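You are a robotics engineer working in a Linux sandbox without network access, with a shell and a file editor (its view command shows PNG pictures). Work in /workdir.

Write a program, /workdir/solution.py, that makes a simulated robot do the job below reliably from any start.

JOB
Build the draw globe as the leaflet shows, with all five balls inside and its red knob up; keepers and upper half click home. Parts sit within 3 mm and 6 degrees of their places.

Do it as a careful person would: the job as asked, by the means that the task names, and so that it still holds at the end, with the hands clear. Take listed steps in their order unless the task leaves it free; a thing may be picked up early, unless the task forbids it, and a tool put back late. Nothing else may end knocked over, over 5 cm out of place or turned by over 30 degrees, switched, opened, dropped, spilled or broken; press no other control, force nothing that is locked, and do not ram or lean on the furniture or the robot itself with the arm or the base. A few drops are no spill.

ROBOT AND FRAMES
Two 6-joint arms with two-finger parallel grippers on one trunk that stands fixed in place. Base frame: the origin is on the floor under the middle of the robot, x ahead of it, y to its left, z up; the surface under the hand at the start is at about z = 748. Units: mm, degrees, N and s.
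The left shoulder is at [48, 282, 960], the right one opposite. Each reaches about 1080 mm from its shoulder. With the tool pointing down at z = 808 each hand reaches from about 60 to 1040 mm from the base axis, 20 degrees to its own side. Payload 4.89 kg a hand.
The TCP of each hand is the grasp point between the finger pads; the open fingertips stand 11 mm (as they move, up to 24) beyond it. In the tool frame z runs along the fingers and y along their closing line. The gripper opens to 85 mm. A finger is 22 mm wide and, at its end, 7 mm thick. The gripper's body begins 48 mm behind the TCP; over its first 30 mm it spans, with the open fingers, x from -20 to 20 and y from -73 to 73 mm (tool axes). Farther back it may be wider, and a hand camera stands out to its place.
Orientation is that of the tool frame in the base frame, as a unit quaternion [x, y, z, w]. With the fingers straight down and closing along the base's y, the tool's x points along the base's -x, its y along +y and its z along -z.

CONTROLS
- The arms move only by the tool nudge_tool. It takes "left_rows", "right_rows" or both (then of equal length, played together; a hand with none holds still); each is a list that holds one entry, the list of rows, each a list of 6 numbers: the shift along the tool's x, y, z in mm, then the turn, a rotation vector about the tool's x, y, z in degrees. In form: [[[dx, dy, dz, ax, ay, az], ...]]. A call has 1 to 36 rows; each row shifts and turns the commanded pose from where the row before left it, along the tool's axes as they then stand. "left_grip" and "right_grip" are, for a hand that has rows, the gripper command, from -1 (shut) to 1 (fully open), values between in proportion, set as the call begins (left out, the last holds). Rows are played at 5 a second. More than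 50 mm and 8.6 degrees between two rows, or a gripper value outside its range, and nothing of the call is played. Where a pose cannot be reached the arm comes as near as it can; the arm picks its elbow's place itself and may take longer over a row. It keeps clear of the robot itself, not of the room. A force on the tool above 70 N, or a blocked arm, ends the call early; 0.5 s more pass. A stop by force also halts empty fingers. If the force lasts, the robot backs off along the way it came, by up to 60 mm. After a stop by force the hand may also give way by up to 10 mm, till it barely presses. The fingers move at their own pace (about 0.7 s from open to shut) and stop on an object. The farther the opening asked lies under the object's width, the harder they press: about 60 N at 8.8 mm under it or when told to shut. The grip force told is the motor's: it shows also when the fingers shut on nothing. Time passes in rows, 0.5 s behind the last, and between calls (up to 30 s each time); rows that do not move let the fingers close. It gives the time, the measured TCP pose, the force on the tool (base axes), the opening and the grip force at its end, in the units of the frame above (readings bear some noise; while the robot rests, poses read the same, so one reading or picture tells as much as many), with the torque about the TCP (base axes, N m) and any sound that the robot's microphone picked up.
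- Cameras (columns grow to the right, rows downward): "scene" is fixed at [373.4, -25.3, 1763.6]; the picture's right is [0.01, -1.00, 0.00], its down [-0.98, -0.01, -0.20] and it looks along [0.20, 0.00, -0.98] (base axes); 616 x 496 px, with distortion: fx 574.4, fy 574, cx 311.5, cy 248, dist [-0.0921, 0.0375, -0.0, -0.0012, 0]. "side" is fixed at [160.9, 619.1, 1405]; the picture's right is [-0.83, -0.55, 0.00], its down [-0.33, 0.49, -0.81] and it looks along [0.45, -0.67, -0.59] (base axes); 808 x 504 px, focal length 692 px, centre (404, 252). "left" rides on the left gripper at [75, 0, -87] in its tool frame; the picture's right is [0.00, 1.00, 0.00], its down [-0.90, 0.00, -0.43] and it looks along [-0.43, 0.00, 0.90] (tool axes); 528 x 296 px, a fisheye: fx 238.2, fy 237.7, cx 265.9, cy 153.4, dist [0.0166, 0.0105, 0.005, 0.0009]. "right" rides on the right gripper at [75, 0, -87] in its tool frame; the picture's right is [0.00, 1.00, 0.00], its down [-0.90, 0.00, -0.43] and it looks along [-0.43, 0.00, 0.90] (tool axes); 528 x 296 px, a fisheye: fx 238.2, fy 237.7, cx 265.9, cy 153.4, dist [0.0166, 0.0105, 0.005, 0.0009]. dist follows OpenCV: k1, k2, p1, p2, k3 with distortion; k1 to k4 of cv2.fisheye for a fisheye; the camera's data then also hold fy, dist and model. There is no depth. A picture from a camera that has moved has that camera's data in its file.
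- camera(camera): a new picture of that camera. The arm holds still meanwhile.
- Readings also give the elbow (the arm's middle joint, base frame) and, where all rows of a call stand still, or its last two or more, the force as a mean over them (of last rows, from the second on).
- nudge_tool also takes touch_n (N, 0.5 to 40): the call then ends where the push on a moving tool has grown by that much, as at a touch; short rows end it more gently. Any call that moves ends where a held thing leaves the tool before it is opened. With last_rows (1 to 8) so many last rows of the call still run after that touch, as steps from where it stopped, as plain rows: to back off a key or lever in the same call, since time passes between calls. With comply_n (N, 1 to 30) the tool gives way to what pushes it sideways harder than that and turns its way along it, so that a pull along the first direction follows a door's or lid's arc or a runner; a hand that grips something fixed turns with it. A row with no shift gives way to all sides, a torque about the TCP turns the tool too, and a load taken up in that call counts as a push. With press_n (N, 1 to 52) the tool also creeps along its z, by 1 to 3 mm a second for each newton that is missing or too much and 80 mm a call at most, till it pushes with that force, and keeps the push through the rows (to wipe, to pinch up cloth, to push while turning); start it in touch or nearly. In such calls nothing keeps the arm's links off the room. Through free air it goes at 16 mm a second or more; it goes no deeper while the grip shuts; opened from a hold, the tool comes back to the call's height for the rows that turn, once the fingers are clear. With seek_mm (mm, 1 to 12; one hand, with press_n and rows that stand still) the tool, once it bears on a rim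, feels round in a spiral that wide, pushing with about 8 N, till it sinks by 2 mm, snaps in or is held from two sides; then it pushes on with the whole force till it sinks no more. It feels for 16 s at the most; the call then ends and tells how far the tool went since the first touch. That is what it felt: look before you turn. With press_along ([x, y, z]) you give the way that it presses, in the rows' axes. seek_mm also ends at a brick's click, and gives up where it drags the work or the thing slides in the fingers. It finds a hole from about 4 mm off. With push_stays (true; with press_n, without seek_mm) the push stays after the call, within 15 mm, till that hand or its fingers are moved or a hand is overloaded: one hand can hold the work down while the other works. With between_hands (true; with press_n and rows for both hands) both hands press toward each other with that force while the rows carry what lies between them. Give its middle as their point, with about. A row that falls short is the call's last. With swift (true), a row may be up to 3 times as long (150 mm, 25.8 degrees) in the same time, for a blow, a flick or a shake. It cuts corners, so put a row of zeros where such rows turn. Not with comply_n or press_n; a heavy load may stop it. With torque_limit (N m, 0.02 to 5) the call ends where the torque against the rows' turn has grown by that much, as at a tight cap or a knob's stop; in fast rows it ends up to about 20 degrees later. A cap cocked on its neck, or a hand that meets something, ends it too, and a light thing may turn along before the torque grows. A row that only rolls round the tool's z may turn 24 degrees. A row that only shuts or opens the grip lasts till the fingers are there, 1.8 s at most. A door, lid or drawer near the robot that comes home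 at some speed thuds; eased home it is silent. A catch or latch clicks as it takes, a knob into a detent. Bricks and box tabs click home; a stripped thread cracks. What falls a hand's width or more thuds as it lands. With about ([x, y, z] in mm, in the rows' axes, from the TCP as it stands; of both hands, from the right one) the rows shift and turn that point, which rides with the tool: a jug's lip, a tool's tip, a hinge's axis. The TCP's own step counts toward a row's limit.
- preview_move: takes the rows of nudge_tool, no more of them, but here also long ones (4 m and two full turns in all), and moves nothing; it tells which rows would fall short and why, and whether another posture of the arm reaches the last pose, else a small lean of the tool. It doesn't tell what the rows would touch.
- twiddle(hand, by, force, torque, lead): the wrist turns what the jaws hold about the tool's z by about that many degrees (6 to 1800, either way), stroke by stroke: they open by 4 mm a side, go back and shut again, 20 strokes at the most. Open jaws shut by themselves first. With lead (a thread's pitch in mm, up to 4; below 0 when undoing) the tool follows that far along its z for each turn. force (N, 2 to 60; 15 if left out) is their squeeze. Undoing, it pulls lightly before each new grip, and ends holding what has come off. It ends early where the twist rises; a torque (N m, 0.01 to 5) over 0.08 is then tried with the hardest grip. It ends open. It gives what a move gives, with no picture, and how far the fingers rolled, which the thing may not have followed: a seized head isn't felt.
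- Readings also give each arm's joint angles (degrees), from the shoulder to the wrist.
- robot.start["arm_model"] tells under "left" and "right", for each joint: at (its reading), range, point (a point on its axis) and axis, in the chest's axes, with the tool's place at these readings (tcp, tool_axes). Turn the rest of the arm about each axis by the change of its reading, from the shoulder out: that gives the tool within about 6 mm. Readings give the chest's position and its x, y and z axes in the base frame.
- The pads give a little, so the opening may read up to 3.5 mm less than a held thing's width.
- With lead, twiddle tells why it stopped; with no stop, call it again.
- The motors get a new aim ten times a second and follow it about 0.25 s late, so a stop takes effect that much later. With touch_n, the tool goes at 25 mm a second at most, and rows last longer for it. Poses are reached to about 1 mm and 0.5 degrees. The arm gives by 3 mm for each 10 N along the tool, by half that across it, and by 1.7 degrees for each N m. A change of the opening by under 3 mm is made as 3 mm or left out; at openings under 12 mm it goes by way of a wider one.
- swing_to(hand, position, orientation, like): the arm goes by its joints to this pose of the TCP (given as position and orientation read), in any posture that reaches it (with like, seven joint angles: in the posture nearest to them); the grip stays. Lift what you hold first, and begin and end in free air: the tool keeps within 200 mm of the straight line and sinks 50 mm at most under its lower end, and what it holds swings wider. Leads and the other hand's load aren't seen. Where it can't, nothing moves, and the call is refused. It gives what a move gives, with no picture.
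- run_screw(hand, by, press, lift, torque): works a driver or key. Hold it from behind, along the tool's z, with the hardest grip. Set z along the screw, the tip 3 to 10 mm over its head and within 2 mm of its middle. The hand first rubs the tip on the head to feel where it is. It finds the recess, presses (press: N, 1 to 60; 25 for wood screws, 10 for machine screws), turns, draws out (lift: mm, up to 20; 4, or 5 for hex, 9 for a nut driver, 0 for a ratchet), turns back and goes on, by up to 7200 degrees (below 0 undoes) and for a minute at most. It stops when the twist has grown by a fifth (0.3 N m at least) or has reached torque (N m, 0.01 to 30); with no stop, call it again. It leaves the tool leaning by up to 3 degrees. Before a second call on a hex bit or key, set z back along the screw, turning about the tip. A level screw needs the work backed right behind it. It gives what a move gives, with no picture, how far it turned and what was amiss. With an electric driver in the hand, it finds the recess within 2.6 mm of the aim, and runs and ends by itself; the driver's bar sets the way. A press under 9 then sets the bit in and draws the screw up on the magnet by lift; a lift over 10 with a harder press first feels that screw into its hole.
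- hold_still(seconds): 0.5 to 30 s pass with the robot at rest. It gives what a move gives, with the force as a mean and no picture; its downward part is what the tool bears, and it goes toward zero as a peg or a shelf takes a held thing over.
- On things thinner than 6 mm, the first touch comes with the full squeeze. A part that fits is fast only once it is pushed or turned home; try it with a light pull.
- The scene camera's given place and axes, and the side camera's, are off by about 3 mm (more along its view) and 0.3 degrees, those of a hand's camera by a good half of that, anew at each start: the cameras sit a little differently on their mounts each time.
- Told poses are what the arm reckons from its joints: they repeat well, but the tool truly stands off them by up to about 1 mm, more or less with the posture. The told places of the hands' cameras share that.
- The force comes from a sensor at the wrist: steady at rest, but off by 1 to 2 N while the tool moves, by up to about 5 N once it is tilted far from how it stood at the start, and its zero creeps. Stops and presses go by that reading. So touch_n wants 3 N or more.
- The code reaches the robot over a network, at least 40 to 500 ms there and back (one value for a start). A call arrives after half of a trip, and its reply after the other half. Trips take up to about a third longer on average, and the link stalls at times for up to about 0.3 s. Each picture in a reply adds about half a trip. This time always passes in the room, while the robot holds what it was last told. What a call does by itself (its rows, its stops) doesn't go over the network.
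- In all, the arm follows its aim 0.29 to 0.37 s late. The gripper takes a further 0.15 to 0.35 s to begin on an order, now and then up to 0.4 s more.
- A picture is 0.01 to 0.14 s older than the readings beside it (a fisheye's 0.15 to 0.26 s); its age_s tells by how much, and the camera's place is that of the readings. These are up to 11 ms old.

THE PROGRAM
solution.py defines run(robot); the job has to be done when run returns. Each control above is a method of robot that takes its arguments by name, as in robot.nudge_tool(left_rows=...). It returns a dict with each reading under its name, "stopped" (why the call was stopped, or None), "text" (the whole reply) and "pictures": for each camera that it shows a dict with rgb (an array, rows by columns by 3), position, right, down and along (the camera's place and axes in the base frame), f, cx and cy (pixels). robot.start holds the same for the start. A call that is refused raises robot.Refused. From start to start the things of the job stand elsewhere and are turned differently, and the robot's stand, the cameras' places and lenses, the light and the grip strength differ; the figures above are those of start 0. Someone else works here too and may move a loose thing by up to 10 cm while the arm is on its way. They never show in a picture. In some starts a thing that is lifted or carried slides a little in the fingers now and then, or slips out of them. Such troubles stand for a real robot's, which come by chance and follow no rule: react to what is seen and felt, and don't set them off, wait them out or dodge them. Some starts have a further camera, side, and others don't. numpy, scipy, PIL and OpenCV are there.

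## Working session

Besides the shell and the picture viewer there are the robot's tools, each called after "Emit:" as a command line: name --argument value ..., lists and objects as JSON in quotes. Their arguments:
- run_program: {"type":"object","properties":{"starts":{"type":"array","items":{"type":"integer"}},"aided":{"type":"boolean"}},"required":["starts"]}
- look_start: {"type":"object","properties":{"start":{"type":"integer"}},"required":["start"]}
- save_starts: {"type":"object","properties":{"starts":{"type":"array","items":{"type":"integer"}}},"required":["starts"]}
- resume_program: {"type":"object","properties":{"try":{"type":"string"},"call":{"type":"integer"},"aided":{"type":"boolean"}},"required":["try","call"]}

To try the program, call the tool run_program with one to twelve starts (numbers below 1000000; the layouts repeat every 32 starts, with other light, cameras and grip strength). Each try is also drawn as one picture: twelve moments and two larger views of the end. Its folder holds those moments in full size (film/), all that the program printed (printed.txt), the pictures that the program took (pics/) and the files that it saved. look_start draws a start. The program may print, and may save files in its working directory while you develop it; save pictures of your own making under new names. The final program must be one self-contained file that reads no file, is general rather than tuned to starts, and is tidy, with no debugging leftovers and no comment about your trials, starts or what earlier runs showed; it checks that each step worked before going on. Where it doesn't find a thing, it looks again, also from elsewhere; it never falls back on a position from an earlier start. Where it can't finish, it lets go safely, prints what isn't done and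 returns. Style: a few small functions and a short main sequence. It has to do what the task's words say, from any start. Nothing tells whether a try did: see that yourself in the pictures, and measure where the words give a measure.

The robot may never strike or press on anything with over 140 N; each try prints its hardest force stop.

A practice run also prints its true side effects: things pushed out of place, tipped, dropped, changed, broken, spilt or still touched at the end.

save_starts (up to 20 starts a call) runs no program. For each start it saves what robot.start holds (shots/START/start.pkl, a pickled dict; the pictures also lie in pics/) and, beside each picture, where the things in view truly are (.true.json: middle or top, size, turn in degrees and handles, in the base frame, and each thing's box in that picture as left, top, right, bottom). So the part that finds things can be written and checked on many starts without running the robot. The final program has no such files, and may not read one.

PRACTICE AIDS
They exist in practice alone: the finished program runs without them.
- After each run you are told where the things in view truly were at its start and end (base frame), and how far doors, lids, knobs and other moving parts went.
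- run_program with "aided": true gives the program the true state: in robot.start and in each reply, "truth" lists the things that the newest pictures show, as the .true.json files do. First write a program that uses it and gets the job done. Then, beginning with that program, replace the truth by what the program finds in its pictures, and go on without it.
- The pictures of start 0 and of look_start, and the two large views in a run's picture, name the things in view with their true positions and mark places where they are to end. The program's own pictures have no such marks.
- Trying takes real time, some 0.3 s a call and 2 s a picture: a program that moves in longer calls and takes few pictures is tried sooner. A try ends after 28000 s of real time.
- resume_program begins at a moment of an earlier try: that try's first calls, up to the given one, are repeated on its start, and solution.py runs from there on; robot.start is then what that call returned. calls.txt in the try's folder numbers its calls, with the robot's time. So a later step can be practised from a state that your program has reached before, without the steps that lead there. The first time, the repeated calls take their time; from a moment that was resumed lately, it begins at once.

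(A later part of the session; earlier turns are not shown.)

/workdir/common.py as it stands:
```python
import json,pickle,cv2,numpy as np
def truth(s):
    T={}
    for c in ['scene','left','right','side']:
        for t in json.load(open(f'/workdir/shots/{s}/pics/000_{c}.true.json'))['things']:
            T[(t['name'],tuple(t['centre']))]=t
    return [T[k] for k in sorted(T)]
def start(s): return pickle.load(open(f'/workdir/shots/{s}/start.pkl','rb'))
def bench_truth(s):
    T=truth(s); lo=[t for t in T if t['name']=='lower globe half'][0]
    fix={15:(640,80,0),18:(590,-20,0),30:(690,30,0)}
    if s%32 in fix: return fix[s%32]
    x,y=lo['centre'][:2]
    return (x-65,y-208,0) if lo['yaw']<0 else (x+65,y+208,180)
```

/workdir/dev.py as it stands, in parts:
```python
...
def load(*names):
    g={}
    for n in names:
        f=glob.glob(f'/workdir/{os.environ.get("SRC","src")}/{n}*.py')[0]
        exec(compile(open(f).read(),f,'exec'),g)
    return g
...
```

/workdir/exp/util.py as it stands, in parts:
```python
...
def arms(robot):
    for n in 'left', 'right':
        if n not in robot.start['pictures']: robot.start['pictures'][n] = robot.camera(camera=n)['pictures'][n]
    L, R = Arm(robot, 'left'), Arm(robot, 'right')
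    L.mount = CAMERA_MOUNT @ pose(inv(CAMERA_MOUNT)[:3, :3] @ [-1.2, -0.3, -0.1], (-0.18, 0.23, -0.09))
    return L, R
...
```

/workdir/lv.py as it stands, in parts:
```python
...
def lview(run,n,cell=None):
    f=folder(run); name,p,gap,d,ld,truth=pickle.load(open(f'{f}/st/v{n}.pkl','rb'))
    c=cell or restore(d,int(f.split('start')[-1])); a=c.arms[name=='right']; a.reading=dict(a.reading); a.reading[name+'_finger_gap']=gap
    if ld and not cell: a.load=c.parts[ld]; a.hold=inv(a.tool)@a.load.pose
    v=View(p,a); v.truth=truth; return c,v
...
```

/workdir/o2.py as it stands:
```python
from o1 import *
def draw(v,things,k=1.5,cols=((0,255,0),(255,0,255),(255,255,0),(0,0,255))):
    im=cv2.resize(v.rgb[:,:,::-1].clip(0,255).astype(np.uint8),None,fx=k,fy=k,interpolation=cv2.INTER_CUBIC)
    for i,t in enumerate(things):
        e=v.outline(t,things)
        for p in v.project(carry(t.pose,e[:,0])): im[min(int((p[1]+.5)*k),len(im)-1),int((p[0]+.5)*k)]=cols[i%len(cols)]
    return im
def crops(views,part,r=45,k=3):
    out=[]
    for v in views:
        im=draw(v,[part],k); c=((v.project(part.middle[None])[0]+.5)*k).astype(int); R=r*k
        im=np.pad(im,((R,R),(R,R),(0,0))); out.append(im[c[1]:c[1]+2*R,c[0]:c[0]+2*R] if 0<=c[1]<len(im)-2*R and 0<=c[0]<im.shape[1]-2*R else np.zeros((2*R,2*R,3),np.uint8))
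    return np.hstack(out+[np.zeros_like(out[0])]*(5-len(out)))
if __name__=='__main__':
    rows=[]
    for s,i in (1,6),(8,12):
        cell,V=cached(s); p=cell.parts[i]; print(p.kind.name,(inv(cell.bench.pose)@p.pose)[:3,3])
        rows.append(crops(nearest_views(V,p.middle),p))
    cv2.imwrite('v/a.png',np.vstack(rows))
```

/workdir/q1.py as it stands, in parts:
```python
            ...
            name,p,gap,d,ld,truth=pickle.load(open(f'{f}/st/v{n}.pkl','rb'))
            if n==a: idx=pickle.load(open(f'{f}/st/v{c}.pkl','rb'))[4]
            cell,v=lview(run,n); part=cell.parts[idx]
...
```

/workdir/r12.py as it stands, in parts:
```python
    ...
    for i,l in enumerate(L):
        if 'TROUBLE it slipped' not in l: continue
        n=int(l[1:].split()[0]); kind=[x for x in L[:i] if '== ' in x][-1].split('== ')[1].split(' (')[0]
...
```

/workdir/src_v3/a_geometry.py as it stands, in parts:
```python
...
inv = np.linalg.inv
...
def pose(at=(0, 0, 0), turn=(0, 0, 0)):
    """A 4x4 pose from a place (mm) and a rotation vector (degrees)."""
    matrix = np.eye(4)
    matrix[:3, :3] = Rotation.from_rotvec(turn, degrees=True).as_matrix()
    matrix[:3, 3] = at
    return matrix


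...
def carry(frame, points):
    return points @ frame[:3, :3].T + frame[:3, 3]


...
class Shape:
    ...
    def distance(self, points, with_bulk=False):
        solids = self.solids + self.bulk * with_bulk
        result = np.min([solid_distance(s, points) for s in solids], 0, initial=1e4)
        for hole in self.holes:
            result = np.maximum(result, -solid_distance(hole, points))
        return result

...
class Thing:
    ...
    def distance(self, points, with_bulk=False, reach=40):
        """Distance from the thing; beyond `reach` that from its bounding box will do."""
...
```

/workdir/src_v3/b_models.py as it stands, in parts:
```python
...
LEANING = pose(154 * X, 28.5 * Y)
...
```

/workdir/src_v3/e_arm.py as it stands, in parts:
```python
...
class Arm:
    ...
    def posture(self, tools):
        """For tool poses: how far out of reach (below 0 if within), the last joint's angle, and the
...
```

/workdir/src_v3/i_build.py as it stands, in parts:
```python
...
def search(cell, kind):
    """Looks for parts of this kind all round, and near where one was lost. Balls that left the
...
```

```bash
cd /workdir; cat exp/log.py; cat sm.sh sl.sh; cat o6.py; cat lv.py; cat tr.py; ls runs | tail -30
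```

```text
# ================================================================== DEV ONLY: logging and resuming
import os, pickle, sys, time, json, traceback
np.set_printoptions(precision=1, suppress=True, linewidth=200, floatmode='fixed')
NAME = {'base': 'draw globe base', 'upright': 'forked upright', 'keeper': 'axle keeper', 'hand wheel': 'hand wheel', 'ball': 'number ball', 'lower half': 'lower globe half', 'upper half': 'upper globe half'}
class D: calls = 0; t = 0; truth = []; cell = None; last = None; t0 = time.time(); views = []
def LOG(*a):
    with open('log.txt', 'a') as f: print(f'[{D.calls} {D.t:.0f}s]', *a, file=f)
class Proxy:
    def __init__(s, r): s._r = r; s.start = r.start; s.Refused = r.Refused
    def __getattr__(s, n):
        def call(**k):
            out = getattr(s._r, n)(**k); D.calls += 1; D.t = out.get('t', D.t)
            if n == 'camera':
                D.truth = out.get('truth') or []
                D.last = out['pictures'][k['camera']]
            if out.get('stopped') or out.get('heard'): LOG('   ', n, 'stopped:', str(out.get('stopped')).split('; the comm')[0][:130], '| heard:', out.get('heard'))
            return out
        return call
def terr(p):
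    T = [t for t in D.truth if t['name'] == NAME.get(p.kind.name)]
    if not T: return ''
    t = min(T, key=lambda t: length(t['centre'] - p.middle)); tilt = np.degrees(np.arccos(p.pose[2, 2].clip(-1, 1)))
    top = carry(p.pose, p.shape.points); c = (top.min(0) + top.max(0)) / 2
    return f"err{c - t['centre']} tilt {tilt:.0f}/{t.get('tilt')} yaw {np.degrees(np.arctan2(p.pose[1,0],p.pose[0,0])):.0f}/{t.get('yaw')}"
def state(cell):
    return dict(bench=cell.bench and cell.bench.pose, around=[t.pose for t in cell.around], parts=[(p.kind.name, p.pose, p.fitted) for p in cell.parts],
                arms=[(a.mount, a.offset, a.bias, a.tool) for a in cell.arms])
def restore(cell, d):
    K = {k.name: k for k in [*PLACES, BASES]}
    cell.bench = Part(BENCHES, d['bench']); cell.bench.doubt = 1; cell.table.pose = d['bench']
    cell.around = [Thing(SHIRTS,d['around'][0],2),Thing(OTHER_KIT,d['around'][0],3),Thing(OTHER_TRAY,d['around'][0]),Thing(LEAFLET,d['around'][-1],4)]
    cell.parts = [Part(K[n], w) for n, w, f in d['parts']]; cell.base = cell.parts[0]
    for p, (n, w, f) in zip(cell.parts, d['parts']): p.fitted, p.doubt = f, 1 if f else p.doubt
    for a, (m, o, b, t) in zip(cell.arms, d['arms']): a.mount, a.offset, a.bias, a.tool = m, o, b, t
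def wrap(name, after=None, before=None, owner=None):
    f = getattr(owner, name) if owner else globals()[name]
    def g(*a, **k):
        b = before(*a, **k) if before else None
        out = f(*a, **k)
        if after: after(out, b, *a, **k)
        return out
    setattr(owner, name, g) if owner else globals().__setitem__(name, g)
def _fit(cell, kind):
    os.makedirs('st', exist_ok=True); pickle.dump(state(cell), open(f'st/{D.calls}.pkl', 'wb')); LOG(f'== {kind.name} (real {time.time()-D.t0:.0f}s cpu {time.process_time():.0f}s)')
def _look(v, b, arm):
    os.makedirs('st', exist_ok=True)
    pickle.dump((arm.name, D.last, arm.gap, state(D.cell), arm.load and D.cell.parts.index(arm.load), D.truth), open(f'st/v{D.calls}.pkl', 'wb')); v.n = D.calls
def _like(out, b, part, views, others):
    who = sys._getframe(2).f_code.co_name
    if who not in ('find', 'still_there') and not (who == 'inspect' and not out < SURE): LOG(f'    like {who} {part.kind.name} {out:.2f}', terr(part))
tl = lambda T: np.degrees(np.arccos(-T[2, 2].clip(-1, 1)))
def _pick(cell, g, views): g.grip is None or LOG(f'  pick {g.arm.name} cost {g.cost:.1f} tilt {tl(g.part.pose@g.grip):.0f}/{tl(g.seat@g.grip):.0f} w {g.width} at', (inv(cell.bench.pose) @ g.part.pose)[:3, 3], 'up', g.part.pose[2, :3])
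def delta(a, b): e = inv(a) @ b; return np.r_[e[:3, 3], turn_of(e)]
class Trouble(Exception):
    def __init__(s, m): super().__init__(m); os.makedirs('st', exist_ok=True); pickle.dump(state(D.cell), open(f'st/t{D.calls}.pkl', 'wb')); LOG('!! TROUBLE', m, 'in', [f.name for f in traceback.extract_stack()[-5:-1]])
wrap('fit_one', before=_fit); wrap('look', _look, owner=Arm); wrap('likeness', _like)
wrap('pick_up', lambda o, b, c, g, v: LOG(f'  held gap {g.arm.gap:.1f}'), _pick)
wrap('choose_stopover', lambda o, b, c, g, *a: LOG(f'    cheaper {g.cost:.1f} {o.cost:.1f}'))
wrap('choose_drag', lambda o, *a: LOG('    roll', o))
wrap('lower_onto', lambda o, b, arm, seat, entry, *a: LOG(f'    short {shortfall(arm, seat, entry):.1f} F', np.array(arm.reading[arm.name+'_contact_force'])))
wrap('sighted', lambda o, b, cell, view, seat: LOG(f'    sighted {edge_share(cell.globe, [view], cell.things()):.2f}', (o - seat)[:3, 3], terr(view.arm.load) if view.arm.load else ''))
wrap('still_there', lambda o, b, p, v, th: LOG(f'    there {o} {p.kind.name} edge {edge_share([p], [v], th, .5):.2f}', terr(p)))
wrap('press', lambda o, b, arm, f, *a, **k: LOG(f'    press {f} moved', arm.tool[:3, 3] - b, 'clicked', arm.clicked), lambda arm, *a, **k: arm.tool[:3, 3].copy(), owner=Arm)
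wrap('take_stock', lambda o, b, cell, *v: LOG('  stock', *[f'{p.kind.name[:3]}{(inv(cell.bench.pose) @ p.pose)[:3, 3].round().astype(int)}' for p in cell.parts]))
wrap('find_base', lambda o, b, cell, v: LOG('  calib', *[np.r_[delta(CAMERA_MOUNT, a.mount), a.offset] for a in cell.arms], terr(cell.base)))
wrap('check_globe', lambda o, b, cell, *a: LOG('    globe', *[f'{p.kind.name[:3]}{cell.misfit(p)[0][:2]}' for p in cell.globe[1:]], 'base moved', delta(b, cell.base.pose)[[0, 1, 5]]), lambda cell, *a: cell.base.pose)
wrap('lead', before=lambda cell, p, sh: LOG('== lead', p.kind.name, delta(p.pose, sh[0] @ p.pose)))
wrap('squeeze_on', lambda o, *a: LOG('== lead squeezed', o))
wrap('set_gap', lambda o, b, arm, g: g == FLUSH - 4 and LOG(f'    press pinch gap {arm.gap:.1f} grip', arm.reading[arm.name + '_gripper_force'], np.array(arm.reading[arm.name + '_contact_force'])), owner=Arm)
wrap('feel_hold', lambda o, b, cell, arm, *a: LOG('    felt', (arm.tool @ arm.hold - arm.tool @ b)[2, 3].round(2), terr(arm.load)), lambda cell, arm, *a: arm.hold)
wrap('slide_in', lambda o, *a: o or LOG('    NOT IN'))
_init, _run, _prepare = Cell.__init__, run, prepare
def _cell(s, robot): _init(s, robot); D.cell = s
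Cell.__init__ = _cell
def prepare(cell):
    if cell.arms[0].robot.start.get('pictures') and cell.arms[0].robot.start['t'] < 1: return _prepare(cell)
    folder, call = open('/workdir/resume.txt').read().split(); D.calls = int(call)
    restore(cell, pickle.load(open(f'/workdir/runs/{folder}/st/{call}.pkl', 'rb')))
    for a in cell.arms: a.tool = a.measured
    return True
def run(robot):
    try: _run(Proxy(robot))
    except Exception: LOG(traceback.format_exc()); raise
    import resource; LOG(f'END real {time.time()-D.t0:.0f}s cpu {time.process_time():.0f}s rss {resource.getrusage(0).ru_maxrss>>10}')
#!/bin/bash
# sm.sh RUNPREFIX : one line of events and the final misfits per start
for d in /workdir/runs/$1*; do echo "${d##*start}: $(grep -E 'TROUBLE|NOT IN|== lead|  roll|cheaper|Error' $d/log.txt | sed -E 's/ [0-9]+s\]/]/; s/ in \[.*//; s/ +/ /g; s/!! TROUBLE //; s/np.float64//' | cut -c1-60 | uniq -f1 | tr '\n' ';') $(grep END $d/log.txt | sed 's/.*END//')"; done
#!/bin/bash
# sl.sh RUN from to : short log between calls
awk -v a=${2:-0} -v b=${3:-99999} '{n=substr($1,2)+0; if ($1 !~ /^\[/) n=last; last=n; if (n>=a && n<=b) print}' $(ls -d /workdir/runs/$1* | head -1)/log.txt | sed -E 's/ [0-9]+s\]/]/; s/nudge_tool stopped: stopped in row [0-9]+ \((left|right) hand\): the force on the tool changed by as much as was asked/touch/; s/ \| heard: None//; s/nudge_tool stopped: None//; s/  +/ /g; s/\[ /[/g' | cut -c1-${W:-170}
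"""kinematic dry run with perfect vision on cached cells (o6.py 5) or on a logged state (o6.py 017_start5:40)"""
from lv import *
import traceback
def sim(cell,tag,job=None):
    t0=time.time(); N={'rows':0,'looks':0}
    def play(arm,tools,settle=2,gap=None,**o):
        N['rows']+=len(tools)+settle; arm.reading=dict(arm.reading); arm.clicked=True
        if tools:
            ok=arm.posture(np.array(tools))[0]<0.02
            if not ok.all(): print(tag,'  unreachable rows in',[f.name for f in traceback.extract_stack()[-4:-1]])
            arm.follow(tools[-1])
        if gap is not None: arm.reading[arm.name+'_finger_gap']=gap or N.get('w',0)
        if o.get("touch_n")==5 and len(tools)>10 and arm.load.kind not in (WHEELS,BALLS) and sys._getframe(3).f_code.co_name=='slide_in': arm.follow(pose(6*Z)@arm.tool); return False
        if o.get("touch_n")==3: arm.follow(pose(5*Z)@arm.tool); return False
        return o.get("touch_n")!=5 or len(tools)>10
    def look(arm): N['looks']+=1; return types.SimpleNamespace(tool=arm.tool,arm=arm)
    Arm.play,Arm.look=play,look
    g.update(scan=lambda t,poses,*a:setattr(t,'pose',poses[20 if t.kind is BASES else 6] if getattr(t,'fitted',0) else poses[0]),refine=lambda *a:None,likeness=lambda *a:1.,edge_share=lambda *a:.6,still_there=lambda *a:True,read_roll=lambda *a:None,has_slid=lambda *a:False,colour_at=lambda *a:[0],take_stock=lambda *a:None)
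    def pick(cell,gr,views): os.environ.get('V') and print('   pick',gr.part.kind.name,gr.arm and gr.arm.name,round(gr.cost,1),gr.width,(inv(cell.bench.pose)@gr.part.pose)[:3,3],gr.part.pose[2,:3]); N['w']=gr.width; N['g']=gr; pick_up(cell,gr,views)
    def lay(cell,arm,seat): p=arm.load; lay_down(cell,arm,seat); up=seat[2,:3]; lv_=np.eye(3)[np.argmax(abs(up))]*np.sign(up[np.argmax(abs(up))]); seat=seat@pose(turn=unit(np.cross(lv_,up))*np.degrees(np.arccos((lv_@up).clip(-1,1)))) if p.kind in (KEEPERS,UPRIGHTS) else seat; seat=pose(20*Z)@seat; p.pose=pose(-distance(cell.supports,carry(seat,p.shape.points)).min()*Z)@seat; print(tag,'  stopover',p.kind.name)
    g.update(pick_up=pick,lay_down=lay,prepare=lambda c:None)
    def tr(s,m):
        if 'touch it' in m: return
        print(tag,'TROUBLE',m,[f.name for f in traceback.extract_stack()[-6:-1]]); raise SystemError
    Trouble.__init__=tr
    try:
        job() if job else (survey(cell), build(cell)); [cell.park(a) for a in cell.arms]
    except SystemError: pickle.dump([(a.tool,a.hold) for a in cell.arms],open('/tmp/fail.pkl','wb'))
    except Trouble: traceback.print_exc(limit=-4,file=sys.stdout)
    print(tag,'done',N['rows'],N['looks'],f'{time.time()-t0:.0f}s',flush=True)
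for a in sys.argv[1:] if __name__=='__main__' else []:
    sim(lstate(*a.split(':')) if ':' in a else cached(int(a))[0],a)
"""lv.py RUN call[:x,y,r] ... : overlays the logged state on logged views -> v/a.png"""
from o2 import *
def restore(d,s):
    robot=types.SimpleNamespace(start=common.start(s%32)); cell=Cell(robot); K={k.name:k for k in [*PLACES,BASES]}
    if d['bench'] is not None:
        cell.bench=Part(BENCHES,d['bench']); cell.bench.doubt=1; cell.table.pose=d['bench']
    cell.around=[Thing(SHIRTS,d['around'][0],2),Thing(OTHER_KIT,d['around'][0],3),Thing(OTHER_TRAY,d['around'][0]),Thing(LEAFLET,d['around'][-1],4)] if d['around'] else []
    cell.parts=[Part(K[n],w) for n,w,f in d['parts']]; cell.base=cell.parts[0] if cell.parts else None
    for p,(n,w,f) in zip(cell.parts,d['parts']): p.fitted,p.doubt=f,1 if f else p.doubt
    for a,(m,o,b,t) in zip(cell.arms,d['arms']): a.mount,a.offset,a.bias,a.tool=m,o,b,t
    return cell
def folder(run): return sorted(glob.glob(f'/workdir/runs/{run}*'))[0]
def lstate(run,n):
    f=folder(run); return restore(pickle.load(open(f'{f}/st/{n}.pkl','rb')),int(f.split('start')[-1]))
def lview(run,n,cell=None):
    f=folder(run); name,p,gap,d,ld,truth=pickle.load(open(f'{f}/st/v{n}.pkl','rb'))
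    c=cell or restore(d,int(f.split('start')[-1])); a=c.arms[name=='right']; a.reading=dict(a.reading); a.reading[name+'_finger_gap']=gap
    if ld and not cell: a.load=c.parts[ld]; a.hold=inv(a.tool)@a.load.pose
    v=View(p,a); v.truth=truth; return c,v
def calls(run): return sorted(int(os.path.basename(x)[1:-4]) for x in glob.glob(folder(run)+'/st/v*.pkl'))
if __name__=='__main__':
    ims=[]
    for a in sys.argv[2:]:
        n,_,z=a.partition(':'); cell,v=lview(sys.argv[1],int(n))
        if z:
            x,y,r=map(int,z.split(',')); k=220/r; im=np.pad(draw(v,cell.parts,k),((440,440),(440,440),(0,0))); im=im[int(y*k)+440-185:int(y*k)+440+185,int(x*k)+440-330:int(x*k)+440+330]
        else: im=draw(v,cell.parts,1.25)
        ims.append(cv2.putText(im.copy(),n,(30,30),0,.8,(0,255,255),2))
    ims+=[np.zeros_like(ims[0])]*(len(ims)%2)
    cv2.imwrite('v/a.png',np.vstack([np.hstack(ims[i:i+2]) for i in range(0,len(ims),2)]))
"""tr.py RUN call... : logged truth in the base's frame"""
import pickle,sys,glob,numpy as np
np.set_printoptions(precision=1,suppress=True,linewidth=200)
f=sorted(glob.glob(f'/workdir/runs/{sys.argv[1]}*'))[0]; C=sorted(int(x.split('/v')[-1][:-4]) for x in glob.glob(f+'/st/v*.pkl'))
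B=None
for n in C:
    T=pickle.load(open(f'{f}/st/v{n}.pkl','rb'))[5]
    B=([t for t in T if t['name']=='draw globe base'] or [B])[0]
    if str(n) not in sys.argv[2:] and not(n==C[-1] and len(sys.argv)==2): continue
    a=np.radians(B['yaw']); R=np.array([[np.cos(a),np.sin(a),0],[-np.sin(a),np.cos(a),0],[0,0,1]]); o=np.array([*B['centre'][:2],740])
    print(n,'base',B['centre'],B['yaw'],*[f"{t['name'].split()[-1 if 'half' not in t['name'] else 0][:3]}{R@(t['centre']-o)}t{t.get('tilt')}" for t in T if t is not B and np.hypot(*(t['centre']-o)[:2])<110])
035_start131
035_start142
036_start1021
036_start1032
036_start131
037_start142
038_start1017
038_start1021
038_start1032
038_start1034
038_start131
038_start142
038_start150
038_start153
038_start156
039_start1034
040_start1034
041_start1035
041_start1036
041_start1037
041_start1038
041_start1039
041_start1040
041_start1041
041_start1042
041_start1043
042_start1037
042_start1038
042_start1040
042_start1043
```

```bash
cd /workdir; cp final_v3.py solution.py; ./sm.sh 042; echo; ./sl.sh 042_start1040 240 420
```

```text
1037: [121] it slid in the fingers;[212] roll ((2.0564526588991554), array([ 8.3, -8.3, 0.0]));[227] cheaper 22.0 10.5;[257] it slipped out of the fingers;[265] it is not where it was;  real 1949s cpu 274s rss 449
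1038: [70] it slid in the fingers;[174] it is not seen in its place;[246] cheaper 17.8 5.9;[249] it was moved;[263] cheaper 17.8 5.9;[326] it slipped out of the fingers;[346] it is not where it was;  real 2505s cpu 352s rss 450
1040: [142] cheaper 22.0 5.8;[197] cheaper 22.0 10.4;[206] it slipped out of the fingers;[220] cheaper 22.0 10.4;[243] cheaper 17.5 10.4;[274] cheaper 11.2 5.9;[312] the fingers met something;[320] cheaper 11.1 5.9;[358] the fingers met something;[366] cheaper 11.1 6.0;[404] the fingers met something;[412] cheaper 11.3 6.0;  real 1017s cpu 116s rss 383
1043: [72] it slid in the fingers;[202] cheaper 13.4 6.4;[303] == lead squeezed True;[483] == lead upper half [-0.4 0.9 0.1 2.4 -0.0 -0.0];[500] == lead upper half [ 0.4 -0.4 -0.0 0.1 -0.0 -0.0];[515] == lead upper half [ 0.0 0.9 0.0 1.5 0.0 -0.0];  real 1340s cpu 172s rss 430

[243] like relocate keeper 1.08 err[-3.1 1.0 0.5] tilt 95/90 yaw -90/90.0
[243] cheaper 17.5 10.4
[251] like relocate keeper 1.08 err[-2.0 0.5 0.0] tilt 90/90 yaw -100/90.0
[251] pick right cost 10.4 tilt 0/0 w 20.5 at [-90.0 140.1 16.0] up [-1.0 0.0 -0.0]
[254] there True keeper edge 0.53 err[-2.0 0.5 0.0] tilt 90/90 yaw -122/90.0
[259] held gap 20.7
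[262] touch
[262] short -6.1 F [-0.1 0.0 1.1]
[266] == keeper (real 687s cpu 97s)
[274] like relocate keeper 1.00 err[-2.6 0.8 0.3] tilt 93/90 yaw -90/90.0
[274] cheaper 11.2 5.9
[282] like relocate keeper 1.11 err[-1.6 0.4 0.0] tilt 90/90 yaw -101/90.0
[282] pick right cost 5.9 tilt 0/0 w 20.5 at [-90.5 140.2 16.0] up [-1.0 0.0 -0.0]
[285] there True keeper edge 0.52 err[-1.6 0.4 0.0] tilt 90/90 yaw -123/90.0
[290] held gap 20.7
[293] touch
[293] short -6.0 F [0.0 0.8 1.4]
[297] == keeper (real 757s cpu 103s)
[305] like relocate keeper 1.02 err[-3.1 0.6 0.0] tilt 90/90 yaw -78/90.0
[305] pick left cost 5.9 tilt 45/45 w 34.0 at [-128.9 140.3 16.0] up [-1.0 -0.0 -0.0]
[308] there True keeper edge 0.59 err[-3.2 0.8 0.0] tilt 90/90 yaw -72/90.0
[312] !! TROUBLE the fingers met something in ['fetch', 'g', 'pick_up', 'close_on']
[314] == keeper (real 789s cpu 105s)
[320] like relocate keeper 1.08 err[-3.3 0.5 0.3] tilt 93/90 yaw -90/90.0
[320] cheaper 11.1 5.9
[328] like relocate keeper 1.09 err[-2.0 0.2 0.0] tilt 90/90 yaw -104/90.0
[328] pick right cost 5.9 tilt 0/0 w 20.5 at [-130.0 140.6 16.0] up [-1.0 0.0 -0.0]
[331] there True keeper edge 0.51 err[-2.1 0.3 0.0] tilt 90/90 yaw -127/90.0
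[336] held gap 20.7
[339] touch
[339] short -6.0 F [0.7 0.2 1.3]
[343] == keeper (real 843s cpu 107s)
[351] like relocate keeper 1.00 err[-3.2 0.7 0.0] tilt 90/90 yaw -84/90.0
[351] pick left cost 5.9 tilt 45/45 w 34.0 at [-128.9 141.1 16.0] up [-1.0 -0.0 -0.0]
[354] there True keeper edge 0.66 err[-2.9 0.9 0.0] tilt 90/90 yaw -95/90.0
[356] nudge_tool stopped: stopped in row 7 (left hand): the arm was blocked (upper arm on something outside)
[358] !! TROUBLE the fingers met something in ['fetch', 'g', 'pick_up', 'close_on']
[360] == keeper (real 874s cpu 109s)
[366] like relocate keeper 1.10 err[-3.2 0.7 0.3] tilt 93/90 yaw -90/90.0
[366] cheaper 11.1 6.0
[374] like relocate keeper 1.12 err[-1.6 0.4 0.0] tilt 90/90 yaw -93/90.0
[374] pick right cost 6.0 tilt 0/0 w 34.0 at [-130.4 141.4 16.0] up [-1.0 0.0 -0.0]
[377] there True keeper edge 0.60 err[-1.7 0.5 0.0] tilt 90/90 yaw -87/90.0
[382] held gap 34.0
[385] touch
[385] short -6.2 F [0.1 0.6 1.4]
[389] == keeper (real 928s cpu 112s)
[397] like relocate keeper 0.99 err[-2.7 -0.1 0.0] tilt 90/90 yaw -71/90.0
[397] pick left cost 6.0 tilt 45/45 w 34.0 at [-128.3 149.9 16.0] up [-1.0 -0.0 -0.0]
[400] there True keeper edge 0.49 err[-2.7 0.1 0.0] tilt 90/90 yaw -64/90.0
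[402] nudge_tool stopped: stopped in row 5 (left hand): the arm was blocked (upper arm on something outside)
[404] !! TROUBLE the fingers met something in ['fetch', 'g', 'pick_up', 'close_on']
[406] == keeper (real 960s cpu 113s)
[412] like relocate keeper 1.01 err[-2.7 -0.1 0.3] tilt 93/90 yaw -90/90.0
[412] cheaper 11.3 6.0
[420] like inspect ball 0.80 err[-2.6 1.4 0.5] tilt 0/0 yaw -180/-165.0
[420] like relocate keeper 1.14 err[-1.5 0.0 0.3] tilt 93/90 yaw -90/90.0
[420] pick right cost 6.0 tilt 3/0 w 34.0 at [-129.4 149.8 16.3] up [-1.0 0.0 -0.1]
```

```bash
cd /workdir; ./sl.sh 042_start1043 200 600 | grep -v "like \|there \|touch$" | cut -c1-200 | head -90
```

```text
[202] cheaper 13.4 6.4
[210] pick left cost 6.4 tilt 15/15 w 34.0 at [-89.1 84.0 8.0] up [-1.0 0.0 0.0]
[218] held gap 33.9
[221] short -5.9 F [1.0 0.7 1.2]
[225] == keeper (real 588s cpu 92s)
[231] pick left cost 6.4 tilt 60/30 w 34.0 at [-120.3 150.1 16.0] up [-1.0 0.0 -0.0]
[239] held gap 33.9
[241] sighted 0.54 [0.6 -0.1 0.0] err[-0.1 1.2 0.5] tilt 1/1 yaw -92/87.0
[243] short 2.2 F [0.9 -0.3 1.9]
[244] press 15 moved [0.5 0.3 -0.5] clicked False
[245] press 25 moved [0.2 -0.4 -0.2] clicked False
[251] press 30 moved [0.1 -0.3 -0.6] clicked False
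[252] | heard: snap
[252] press 42 moved [-0.2 -0.1 -1.2] clicked True
[258] globe low[1.1 0.6] upr[0.3 0.0] upr[-0.0 0.8] kee[0.1 0.5] kee[0.0 1.0] base moved [0.1 0.4 0.1]
[258] == hand wheel (real 680s cpu 102s)
[264] pick left cost 0.3 tilt 1/0 w 43 at [-146.8 94.5 21.6] up [-0.0 1.0 0.0]
[272] held gap 42.3
[276] felt -0.58 err[-0.5 1.9 26.0] tilt 90/0 yaw 87/87.0
[278] sighted 0.54 [-0.0 0.1 0.0] err[-0.5 1.5 0.5] tilt 90/1 yaw 87/87.0
[280] short -0.0 F [1.1 0.3 -0.1]
[289] globe low[-0.2 0.3] upr[0.7 0.0] upr[1.4 0.6] han[0.5 -0.3] kee[0.7 0.6] kee[-0.1 1.0] base moved [-0.3 0.0 0.0]
[294] sighted 0.55 [0.2 -0.2 0.0] 
[297] press pinch gap 54.3 grip 26.9 [0.2 0.5 0.1]
[303] globe low[0.0 0.5] upr[0.1 0.4] upr[0.2 0.4] han[-0.0 0.0] kee[1.5 0.7] kee[-0.3 0.4] base moved [0.7 0.2 -0.1]
[303] == lead squeezed True
[303] == ball (real 818s cpu 117s)
[311] pick left cost 0.2 tilt 0/0 w 15 at [97.0 63.1 7.5] up [-0.0 0.0 1.0]
[319] held gap 14.7
[321] sighted 0.41 [-0.5 -0.1 0.0] err[-0.2 1.8 0.3] tilt 0/0 yaw 30/-156.0
[323] short -2.5 F [1.4 0.5 0.0]
[325] == ball (real 870s cpu 120s)
[331] pick left cost 2.6 tilt 30/30 w 15 at [-18.7 117.1 9.4] up [-0.0 0.0 1.0]
[339] held gap 14.7
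[341] sighted 0.37 [-0.5 0.2 0.0] err[0.4 1.8 1.7] tilt 0/8 yaw 90/67.0
[343] short -2.5 F [1.5 1.5 -0.1]
[345] == ball (real 915s cpu 122s)
[351] pick left cost 1.0 tilt 0/0 w 15 at [-122.9 -26.8 11.5] up [-0.0 0.0 1.0]
[359] held gap 14.7
[361] sighted 0.43 [-0.5 0.2 0.0] err[0.0 1.8 0.2] tilt 1/0 yaw 60/-30.0
[363] short -2.5 F [1.7 0.3 1.0]
[365] == ball (real 951s cpu 124s)
[373] pick right cost 0.2 tilt 0/0 w 15 at [-196.9 -183.5 7.5] up [-0.0 0.0 1.0]
[381] held gap 14.7
[383] sighted 0.45 [-0.2 -0.2 0.0] err[0.0 1.3 -0.2] tilt 1/0 yaw 0/-122.0
[385] short -2.5 F [0.2 0.1 -0.1]
[387] == ball (real 995s cpu 125s)
[393] pick right cost 0.2 tilt 0/0 w 15 at [116.6 -268.2 15.5] up [-0.0 0.0 1.0]
[401] held gap 14.7
[403] sighted 0.44 [-0.2 -0.2 0.0] err[0.4 1.4 -1.9] tilt 1/1 yaw 30/-155.0
[405] short -2.5 F [0.1 0.1 0.1]
[407] == ball (real 1037s cpu 127s)
[453] stock bas[7 -3 0] low[8 -3 110] upr[4 -76 6] upr[10 69 6] han[3 -94 110] kee[5 -78 130] kee[11 70 130] bal[8 -3 104] bal[8 -3 104] bal[8 -3 104] bal[8 -3 104] upp[1
[455] == upper half (real 1122s cpu 137s)
[463] pick right cost 0.8 tilt 0/0 w 24 at [13.9 -208.7 8.0] up [-0.0 -0.0 1.0]
[471] held gap 23.7
[473] sighted 0.44 [-0.5 -0.5 0.0] err[-0.6 1.5 0.5] tilt 0/1 yaw -63/-106.0
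[475] short 2.6 F [0.0 0.0 0.6]
[476] press 25 moved [1.0 0.6 -0.6] clicked False
[477] | heard: snap
[477] press 40 moved [1.6 -0.3 -2.2] clicked True
[483] globe low[0.5 0.3] upr[0.5 0.4] upr[0.5 -0.1] han[3.6 1.2] kee[0.5 0.6] kee[-0.3 0.2] upp[0.4 1.0] base moved [0.1 -0.2 0.0]
[483] == lead upper half [-0.4 0.9 0.1 2.4 -0.0 -0.0]
[488] sighted 0.52 [-0.2 0.6 0.0] 
[500] globe low[-0.5 0.8] upr[2.5 0.4] upr[-0.3 0.4] han[2.8 1.2] kee[1.0 0.2] kee[-0.2 0.7] upp[-0.4 0.4] base moved [-0.5 -0.1 0.2]
[500] == lead upper half [0.4 -0.4 -0.0 0.1 -0.0 -0.0]
[503] sighted 0.49 [0.3 0.2 0.0] 
[515] globe low[-0.1 -0.2] upr[0.7 0.1] upr[-0.6 0.1] han[3.1 0.5] kee[1.1 0.3] kee[-0.4 0.2] upp[-0.0 0.3] base moved [-0.0 0.2 -0.1]
[515] == lead upper half [0.0 0.9 0.0 1.5 0.0 -0.0]
[518] sighted 0.54 [0.1 -0.1 0.0] 
[530] globe low[-0.1 0.5] upr[0.3 0.0] upr[-0.2 0.0] han[3.0 0.8] kee[1.1 0.4] kee[-0.2 0.1] upp[-0.1 0.8] base moved [-0.1 -0.0 -0.0]
[532] END real 1340s cpu 172s rss 430
```

```bash
cd /workdir; python - <<'E'
import pickle,glob,numpy as np
np.set_printoptions(precision=1,suppress=True,linewidth=200)
for run in ['042_start1043']+[x.split('/')[-1] for x in sorted(glob.glob('runs/038_*'))]:
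    f='runs/'+run; C=sorted(int(x.split('/v')[-1][:-4]) for x in glob.glob(f+'/st/v*.pkl'))
    out=[];last=None;B=None
    for n in C:
        T=pickle.load(open(f'{f}/st/v{n}.pkl','rb'))[5]
        B=([t for t in T if t['name']=='draw globe base'] or [B])[0]
        W=[t for t in T if t['name']=='hand wheel']; L=[t for t in T if t['name']=='lower globe half']; U=[t for t in T if t['name']=='upper globe half']
        if not W or B is None: continue
        a=np.radians(B['yaw']); R=np.array([[np.cos(a),np.sin(a),0],[-np.sin(a),np.cos(a),0],[0,0,1]]); o=np.array([*B['centre'][:2],740])
        w=R@(W[0]['centre']-o)
        if abs(w[2]-110)>3 or abs(w[1])>5: continue
        l=R@(L[0]['centre']-o) if L else [np.nan]*3
        up=bool(U) and U[0]['centre'][2]>870
        s=f"{w[0]:.1f}/{w[0]-l[0]:.1f}{'U' if up else ''}"
        if last is None or abs(w[0]-last[0])>0.5 or up!=last[1]: out.append(f'{n}:{s}'); last=(w[0],up)
    print(run,*out)
E
```

```text
042_start1043 278:124.1/123.1 281:92.0/91.1 287:91.1/91.1 318:92.0/91.2 473:92.1/91.0U 481:95.0/95.0U 498:94.0/95.1U
038_start1017 587:122.1/121.1 590:92.1/92.1 596:93.1/93.1 608:90.1/90.1 633:91.1/91.1
038_start1021 281:123.2/122.3 284:91.9/91.1 302:90.9/90.9 476:90.9/91.1U 484:91.9/90.9U 501:89.9/90.9U
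038_start1032 217:124.0/123.0 220:91.0/90.0 410:91.0/90.0U
038_start1034 278:125.0/124.1 281:92.0/91.1 287:91.0/90.1 469:91.0/91.1U 476:92.0/91.0U 491:91.0/91.0U
038_start131 246:124.2/122.2 249:92.9/90.9 255:91.9/89.8 267:90.9/89.9 435:90.9/89.9U 443:91.9/89.9U 460:89.8/89.9U
038_start142 281:121.5/122.6 284:90.3/91.4 468:90.3/90.3U 476:92.3/93.3U
038_start150 192:125.0/124.0 195:92.0/94.0 215:91.0/91.0 387:91.0/90.0U 394:90.0/90.0U
038_start153 220:124.1/123.1 223:92.0/91.0 411:92.0/91.0U
038_start156 263:123.0/123.0 266:91.0/91.0 272:92.0/92.0 366:93.0/92.0 462:93.0/92.0U 487:91.0/92.0U
```

```bash
cd /workdir; ls runs/042_start1040 | head; sed -n '350,360p' runs/042_start1040/calls.txt | cut -c1-300; python - <<'E'
from lv import *
for n in (308,354,400):
    cell,v=lview('042_start1040',n)
    a=cell.arms[0]; print(n,'shoulder',a.shoulder,'offsets',a.offsets,a.upper_arm,a.forearm)
    L=cell.around[-1]; print('leaflet top',carry(L.pose@LEANING,np.array([[0,-210,306],[0,210,306],[0,0,0]])))
    for d in (0,20,40,60):
        tool=a.tool@pose(d*Z) if 0 else pose(-d*Z)@a.tool
        ex,tw,ch=a.posture(tool[None]); ch=ch[0]
        side=(ch[0]-a.shoulder)
        print(d,tool[:3,3],ex,'elbow',ch[0])
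        pts=np.linspace(ch[0],ch[1],9); print('   forearm',L.distance(pts,True,reach=1e3))
E
python - <<'E'
import common
m=common.start(1040%32)['arm_model']['left']
for k in m: print(k,m[k])
E
```

```text
calls.txt
film
film.png
log.txt
pics
printed.txt
solution.py
st
350 847.4 s nudge_tool
351 847.5 s camera
352 850.0 s nudge_tool
353 856.5 s nudge_tool
354 856.5 s camera
355 857.6 s nudge_tool
356 860.5 s nudge_tool
357 861.4 s nudge_tool
358 862.8 s nudge_tool
359 863.7 s nudge_tool
360 866.9 s nudge_tool
308 shoulder [ 60. 420. 960.] offsets [  -6.98   -7.04 -134.03] 424.9520402719763 392.0195217653487
leaflet top [[ 406.98  220.58 1008.92]
 [ 406.15 -199.42 1008.92]
 [ 552.58   10.29  740.  ]]
0 [ 836.69 -153.41  811.85] [-0.03] elbow [ 439.86  285.09 1094.67]
   forearm [112.23 113.57 133.55 159.6  187.8  217.17 246.66 276.16 305.65]
20 [ 836.69 -153.41  791.85] [-0.03] elbow [ 443.25  283.95 1083.46]
   forearm [104.35 108.36 129.31 154.5  181.83 210.32 238.91 267.51 296.11]
40 [ 836.69 -153.41  771.85] [-0.03] elbow [ 446.53  282.85 1071.44]
   forearm [ 96.7  104.07 124.73 149.09 175.61 203.28 231.04 258.8  286.56]
60 [ 836.69 -153.41  751.85] [-0.03] elbow [ 449.64  281.81 1058.59]
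   forearm [ 89.64  99.96 119.77 143.35 169.13 196.04 223.04 250.03 277.02]
354 shoulder [ 60. 420. 960.] offsets [  -6.98   -7.04 -134.03] 424.9520402719763 392.0195217653487
leaflet top [[ 406.98  220.58 1008.92]
 [ 406.15 -199.42 1008.92]
 [ 552.58   10.29  740.  ]]
0 [ 837.18 -153.57  811.76] [-0.03] elbow [ 440.58  285.21 1092.75]
   forearm [111.06 113.23 133.78 160.07 188.5  218.11 247.85 277.59 307.32]
20 [ 837.18 -153.57  791.76] [-0.03] elbow [ 443.91  284.09 1081.56]
   forearm [103.32 108.18 129.51 154.93 182.5  211.24 240.09 268.93 297.78]
40 [ 837.18 -153.57  771.76] [-0.03] elbow [ 447.13  283.01 1069.54]
   forearm [ 95.84 104.03 124.9  149.5  176.27 204.19 232.2  260.22 288.24]
60 [ 837.18 -153.57  751.76] [-0.03] elbow [ 450.18  281.99 1056.68]
   forearm [ 88.99  99.89 119.91 143.73 169.75 196.93 224.18 251.44 278.7 ]
400 shoulder [ 60. 420. 960.] offsets [  -6.98   -7.04 -134.03] 424.9520402719763 392.0195217653487
leaflet top [[ 406.98  220.58 1008.92]
 [ 406.15 -199.42 1008.92]
 [ 552.58   10.29  740.  ]]
0 [ 836.87 -163.45  813.92] [-0.03] elbow [ 439.94  279.89 1089.03]
   forearm [104.98 108.43 130.47 157.82 187.22 217.26 247.29 277.32 307.36]
20 [ 836.87 -163.45  793.92] [-0.03] elbow [ 443.14  278.77 1077.87]
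   forearm [ 97.19 103.49 126.12 152.63 181.19 210.35 239.5  268.66 297.81]
40 [ 836.87 -163.45  773.92] [-0.03] elbow [ 446.23  277.69 1065.85]
   forearm [ 89.68  99.39 121.41 147.13 174.92 203.25 231.59 259.93 288.27]
60 [ 836.87 -163.45  753.92] [-0.03] elbow [ 449.16  276.66 1052.97]
   forearm [ 82.85  95.11 116.31 141.29 168.36 195.95 223.54 251.13 278.73]
at [10.89, 11.1, 0.0, 99.69, 110.78, 90.01, 10.9]
range [[-170.0, 170.0], [-95.0, 112.0], [0.0, 0.0], [2.0, 164.0], [-66.0, 273.0], [-170.0, 170.0], [-175.0, 175.0]]
point [[60.0, 420.0, 0.0], [33.9, 284.5, 0.0], [33.9, 284.5, 0.0], [139.0, 397.7, 417.0], [498.9, 328.4, 277.9], [474.9, 203.7, 277.9], [573.1, 184.9, 177.9]]
axis [[0.0, 0.0, -1.0], [0.1889, 0.982, 0.0], [0.0, 0.0, 0.0], [0.1889, 0.982, 0.0], [-0.1889, -0.982, 0.0], [0.982, -0.1889, -0.0002], [0.0001, -0.0002, 1.0]]
slides [False, False, False, False, False, False, False]
tcp [573.1, 184.9, 35.8]
tool_axes [[-1.0, -0.0002, 0.0001], [-0.0002, 1.0, 0.0002], [-0.0001, 0.0002, -1.0]]
```

```bash
cd /workdir; cat > sp.py <<'E'
"""sp.py: all logged slips: where the hand was, where the part went"""
import pickle,glob,re,os,sys,numpy as np
np.set_printoptions(precision=0,suppress=True,linewidth=200)
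NAME={'upright':'forked upright','keeper':'axle keeper','hand wheel':'hand wheel','ball':'number ball','lower half':'lower globe half','upper half':'upper globe half'}
for f in sorted(glob.glob('runs/0*')):
    if not os.path.exists(f+'/log.txt') or f[5:8]<(sys.argv[1:] or ['000'])[0]: continue
    L=open(f+'/log.txt').read().split('\n')
    for i,l in enumerate(L):
        if 'TROUBLE it slipped' not in l: continue
        n=int(l[1:].split()[0]); kind=[re.search(r'== ([a-z ]+) \(',x) for x in L[:i]]; kind=[k for k in kind if k][-1][1]
        pick=[x for x in L[:i] if ' pick ' in x][-1]; arm=pick.split(' pick ')[1].split()[0]
        stop=[x for x in L[i-3:i] if 'stopped' in x]
        try: d=pickle.load(open(f'{f}/st/t{n}.pkl','rb'))
        except Exception: print(f,n,kind,'no state'); continue
        Bi=np.linalg.inv(d['bench']); T=Bi@d['arms'][arm=='right'][3]
        C=sorted(int(x.split('/v')[-1][:-4]) for x in glob.glob(f+'/st/v*.pkl'))
        def tr(cs): return [ (Bi@np.r_[t['centre'],1])[:3] for c in cs for t in pickle.load(open(f'{f}/st/v{c}.pkl','rb'))[5] if t['name']==NAME[kind]]
        before=tr([c for c in C if c<n]); after=tr([c for c in C if n<c<n+60])
        new=[p for p in after if min([np.linalg.norm(p-q) for q in before]+[99])>8]
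        print(f[5:],n,kind,re.search(r'tilt \S+ w \S+',pick)[0],'tcp',T[:3,3],'->',new[0] if new else None, new and round(np.linalg.norm((new[0]-T[:3,3])[:2])), stop and re.sub(r'.*stopped in (row \d+).*?(\| heard.*)',r'\1 \2',stop[-1])[:70])
E
python sp.py
```

```text
018_start0 281 ball tilt 15/15 w 15 tcp [  77. -295.  161.] -> [  -4. -474.   15.] 197 row 7 | heard: thud
018_start9 159 keeper tilt 45/45 w 34.0 tcp [-117.  185.  143.] -> [ -2.  72. 158.] 161 row 4 | heard: None
019_start7 153 keeper tilt 48/45 w 34.0 tcp [-98. 164. 158.] -> [-89.  85.   8.] 80 row 11 | heard: thud
019_start7 287 hand wheel tilt 2/15 w 43 tcp [  -0. -126.  122.] -> [  31. -119.   15.] 32 row 36 | heard: thud
020_start45 177 keeper tilt 15/15 w 34.0 tcp [-90. -55. 163.] -> [-108.  -39.   13.] 25 row 12 | heard: None
021_start34 257 hand wheel tilt 0/0 w 43 tcp [   0. -121.  130.] -> [   0. -145.   22.] 23 row 35 | heard: thud
021_start36 236 ball tilt 15/15 w 15 tcp [  93. -294.  163.] -> [  78. -385.   15.] 92 row 9 | heard: thud
021_start48 343 ball tilt 0/0 w 15 tcp [-117.  -63.  140.] -> [38. -9. 84.] 164 row 5 | heard: thud
021_start51 56 upright tilt 0/0 w 14 tcp [-95. 320. 265.] -> [ 21. 307.  11.] 117 row 8 | heard: thud
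022_start57 107 lower half tilt 0/0 w 8 tcp [ 24. 170. 239.] -> [151. 306.  35.] 186 row 9 | heard: thud
022_start59 177 keeper tilt 0/0 w 20.5 tcp [ -99. -162.  160.] -> [-85. -40.  11.] 123 row 12 | heard: thud
022_start82 81 upright tilt 0/0 w 14 tcp [-84. 162. 237.] -> [-128.   52.   19.] 119 row 11 | heard: thud
024_start100 334 ball tilt 0/0 w 15 tcp [ -90. -180.  143.] -> [39. 11. 73.] 231 row 4 | heard: thud
024_start104 81 upright tilt 0/0 w 14 tcp [-95.  76. 203.] -> [-166.   49.   17.] 76 row 4 | heard: None
024_start109 155 keeper tilt 49/45 w 34.0 tcp [-136. -203.  128.] -> [-152. -327.    8.] 126 row 4 | heard: None
024_start96 56 upright tilt 0/0 w 14 tcp [-38. 116. 278.] -> [-226.   73. -733.] 193 row 21 | heard: thud
025_start106 105 lower half tilt 0/0 w 8.0 tcp [ 18. 191. 121.] -> [ 19.  29. 138.] 162 row 5 | heard: None
025_start110 54 upright tilt 12/45 w 34 tcp [-71. 322.  80.] -> [  3. -82. 121.] 410 row 5 | heard: None
026_start114 165 keeper tilt 0/0 w 20.5 tcp [ 30. 145.  60.] -> [ 60. 172.  16.] 40 row 11 | heard: None
026_start114 285 hand wheel tilt 7/0 w 43 tcp [ 56.  48. 151.] -> [65. 13. 32.] 36 row 21 | heard: thud
026_start122 128 lower half tilt 0/0 w 8.0 tcp [ 28. 174. 121.] -> [-15. -16. 142.] 195 row 5 | heard: None
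026_start98 244 ball tilt 30/30 w 15 tcp [  46. -307.  179.] -> [ -31. -318.    7.] 78 row 7 | heard: thud
034_start1017 106 lower half tilt 0/0 w 8.0 tcp [ 23. 162. 244.] -> [ 45. 322.  35.] 162 row 9 | heard: thud
034_start1017 129 lower half tilt 39/15 w 8.0 tcp [-43. -35. 188.] -> [-72.  80.  52.] 119 row 25 | heard: None
034_start1017 317 ball tilt 30/30 w 15 tcp [  57. -323.  167.] -> [ -45. -355.    7.] 107 row 6 | heard: thud
035_start131 84 upright tilt 0/0 w 14 tcp [-22. 336. 145.] -> [-55.  -7. 121.] 345 row 5 | heard: None
035_start142 165 keeper tilt 45/45 w 34.0 tcp [ -86. -100.  165.] -> [-148.   63.    8.] 174 row 15 | heard: thud
038_start1017 529 keeper tilt 30/60 w 34.0 tcp [-137.  159.  140.] -> [-108.  165.   16.] 30 row 4 | heard: None
038_start131 92 upright tilt 0/0 w 14 tcp [-25. 317. 195.] -> [-54.  -8. 122.] 327 row 6 | heard: None
042_start1037 257 keeper tilt 30/60 w 34.0 tcp [  5. 156. 180.] -> [-495. -138. -684.] 579 row 20 | heard: thud, thud
042_start1038 326 hand wheel tilt 3/0 w 43 tcp [-54. -17. 218.] -> [ -938. -1620.  -718.] 1831 row 17 | heard: thud
042_start1040 206 keeper tilt 3/0 w 20.5 tcp [-80. 164. 100.] -> [-39. 112.  13.] 66 row 25 | heard: thud
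```

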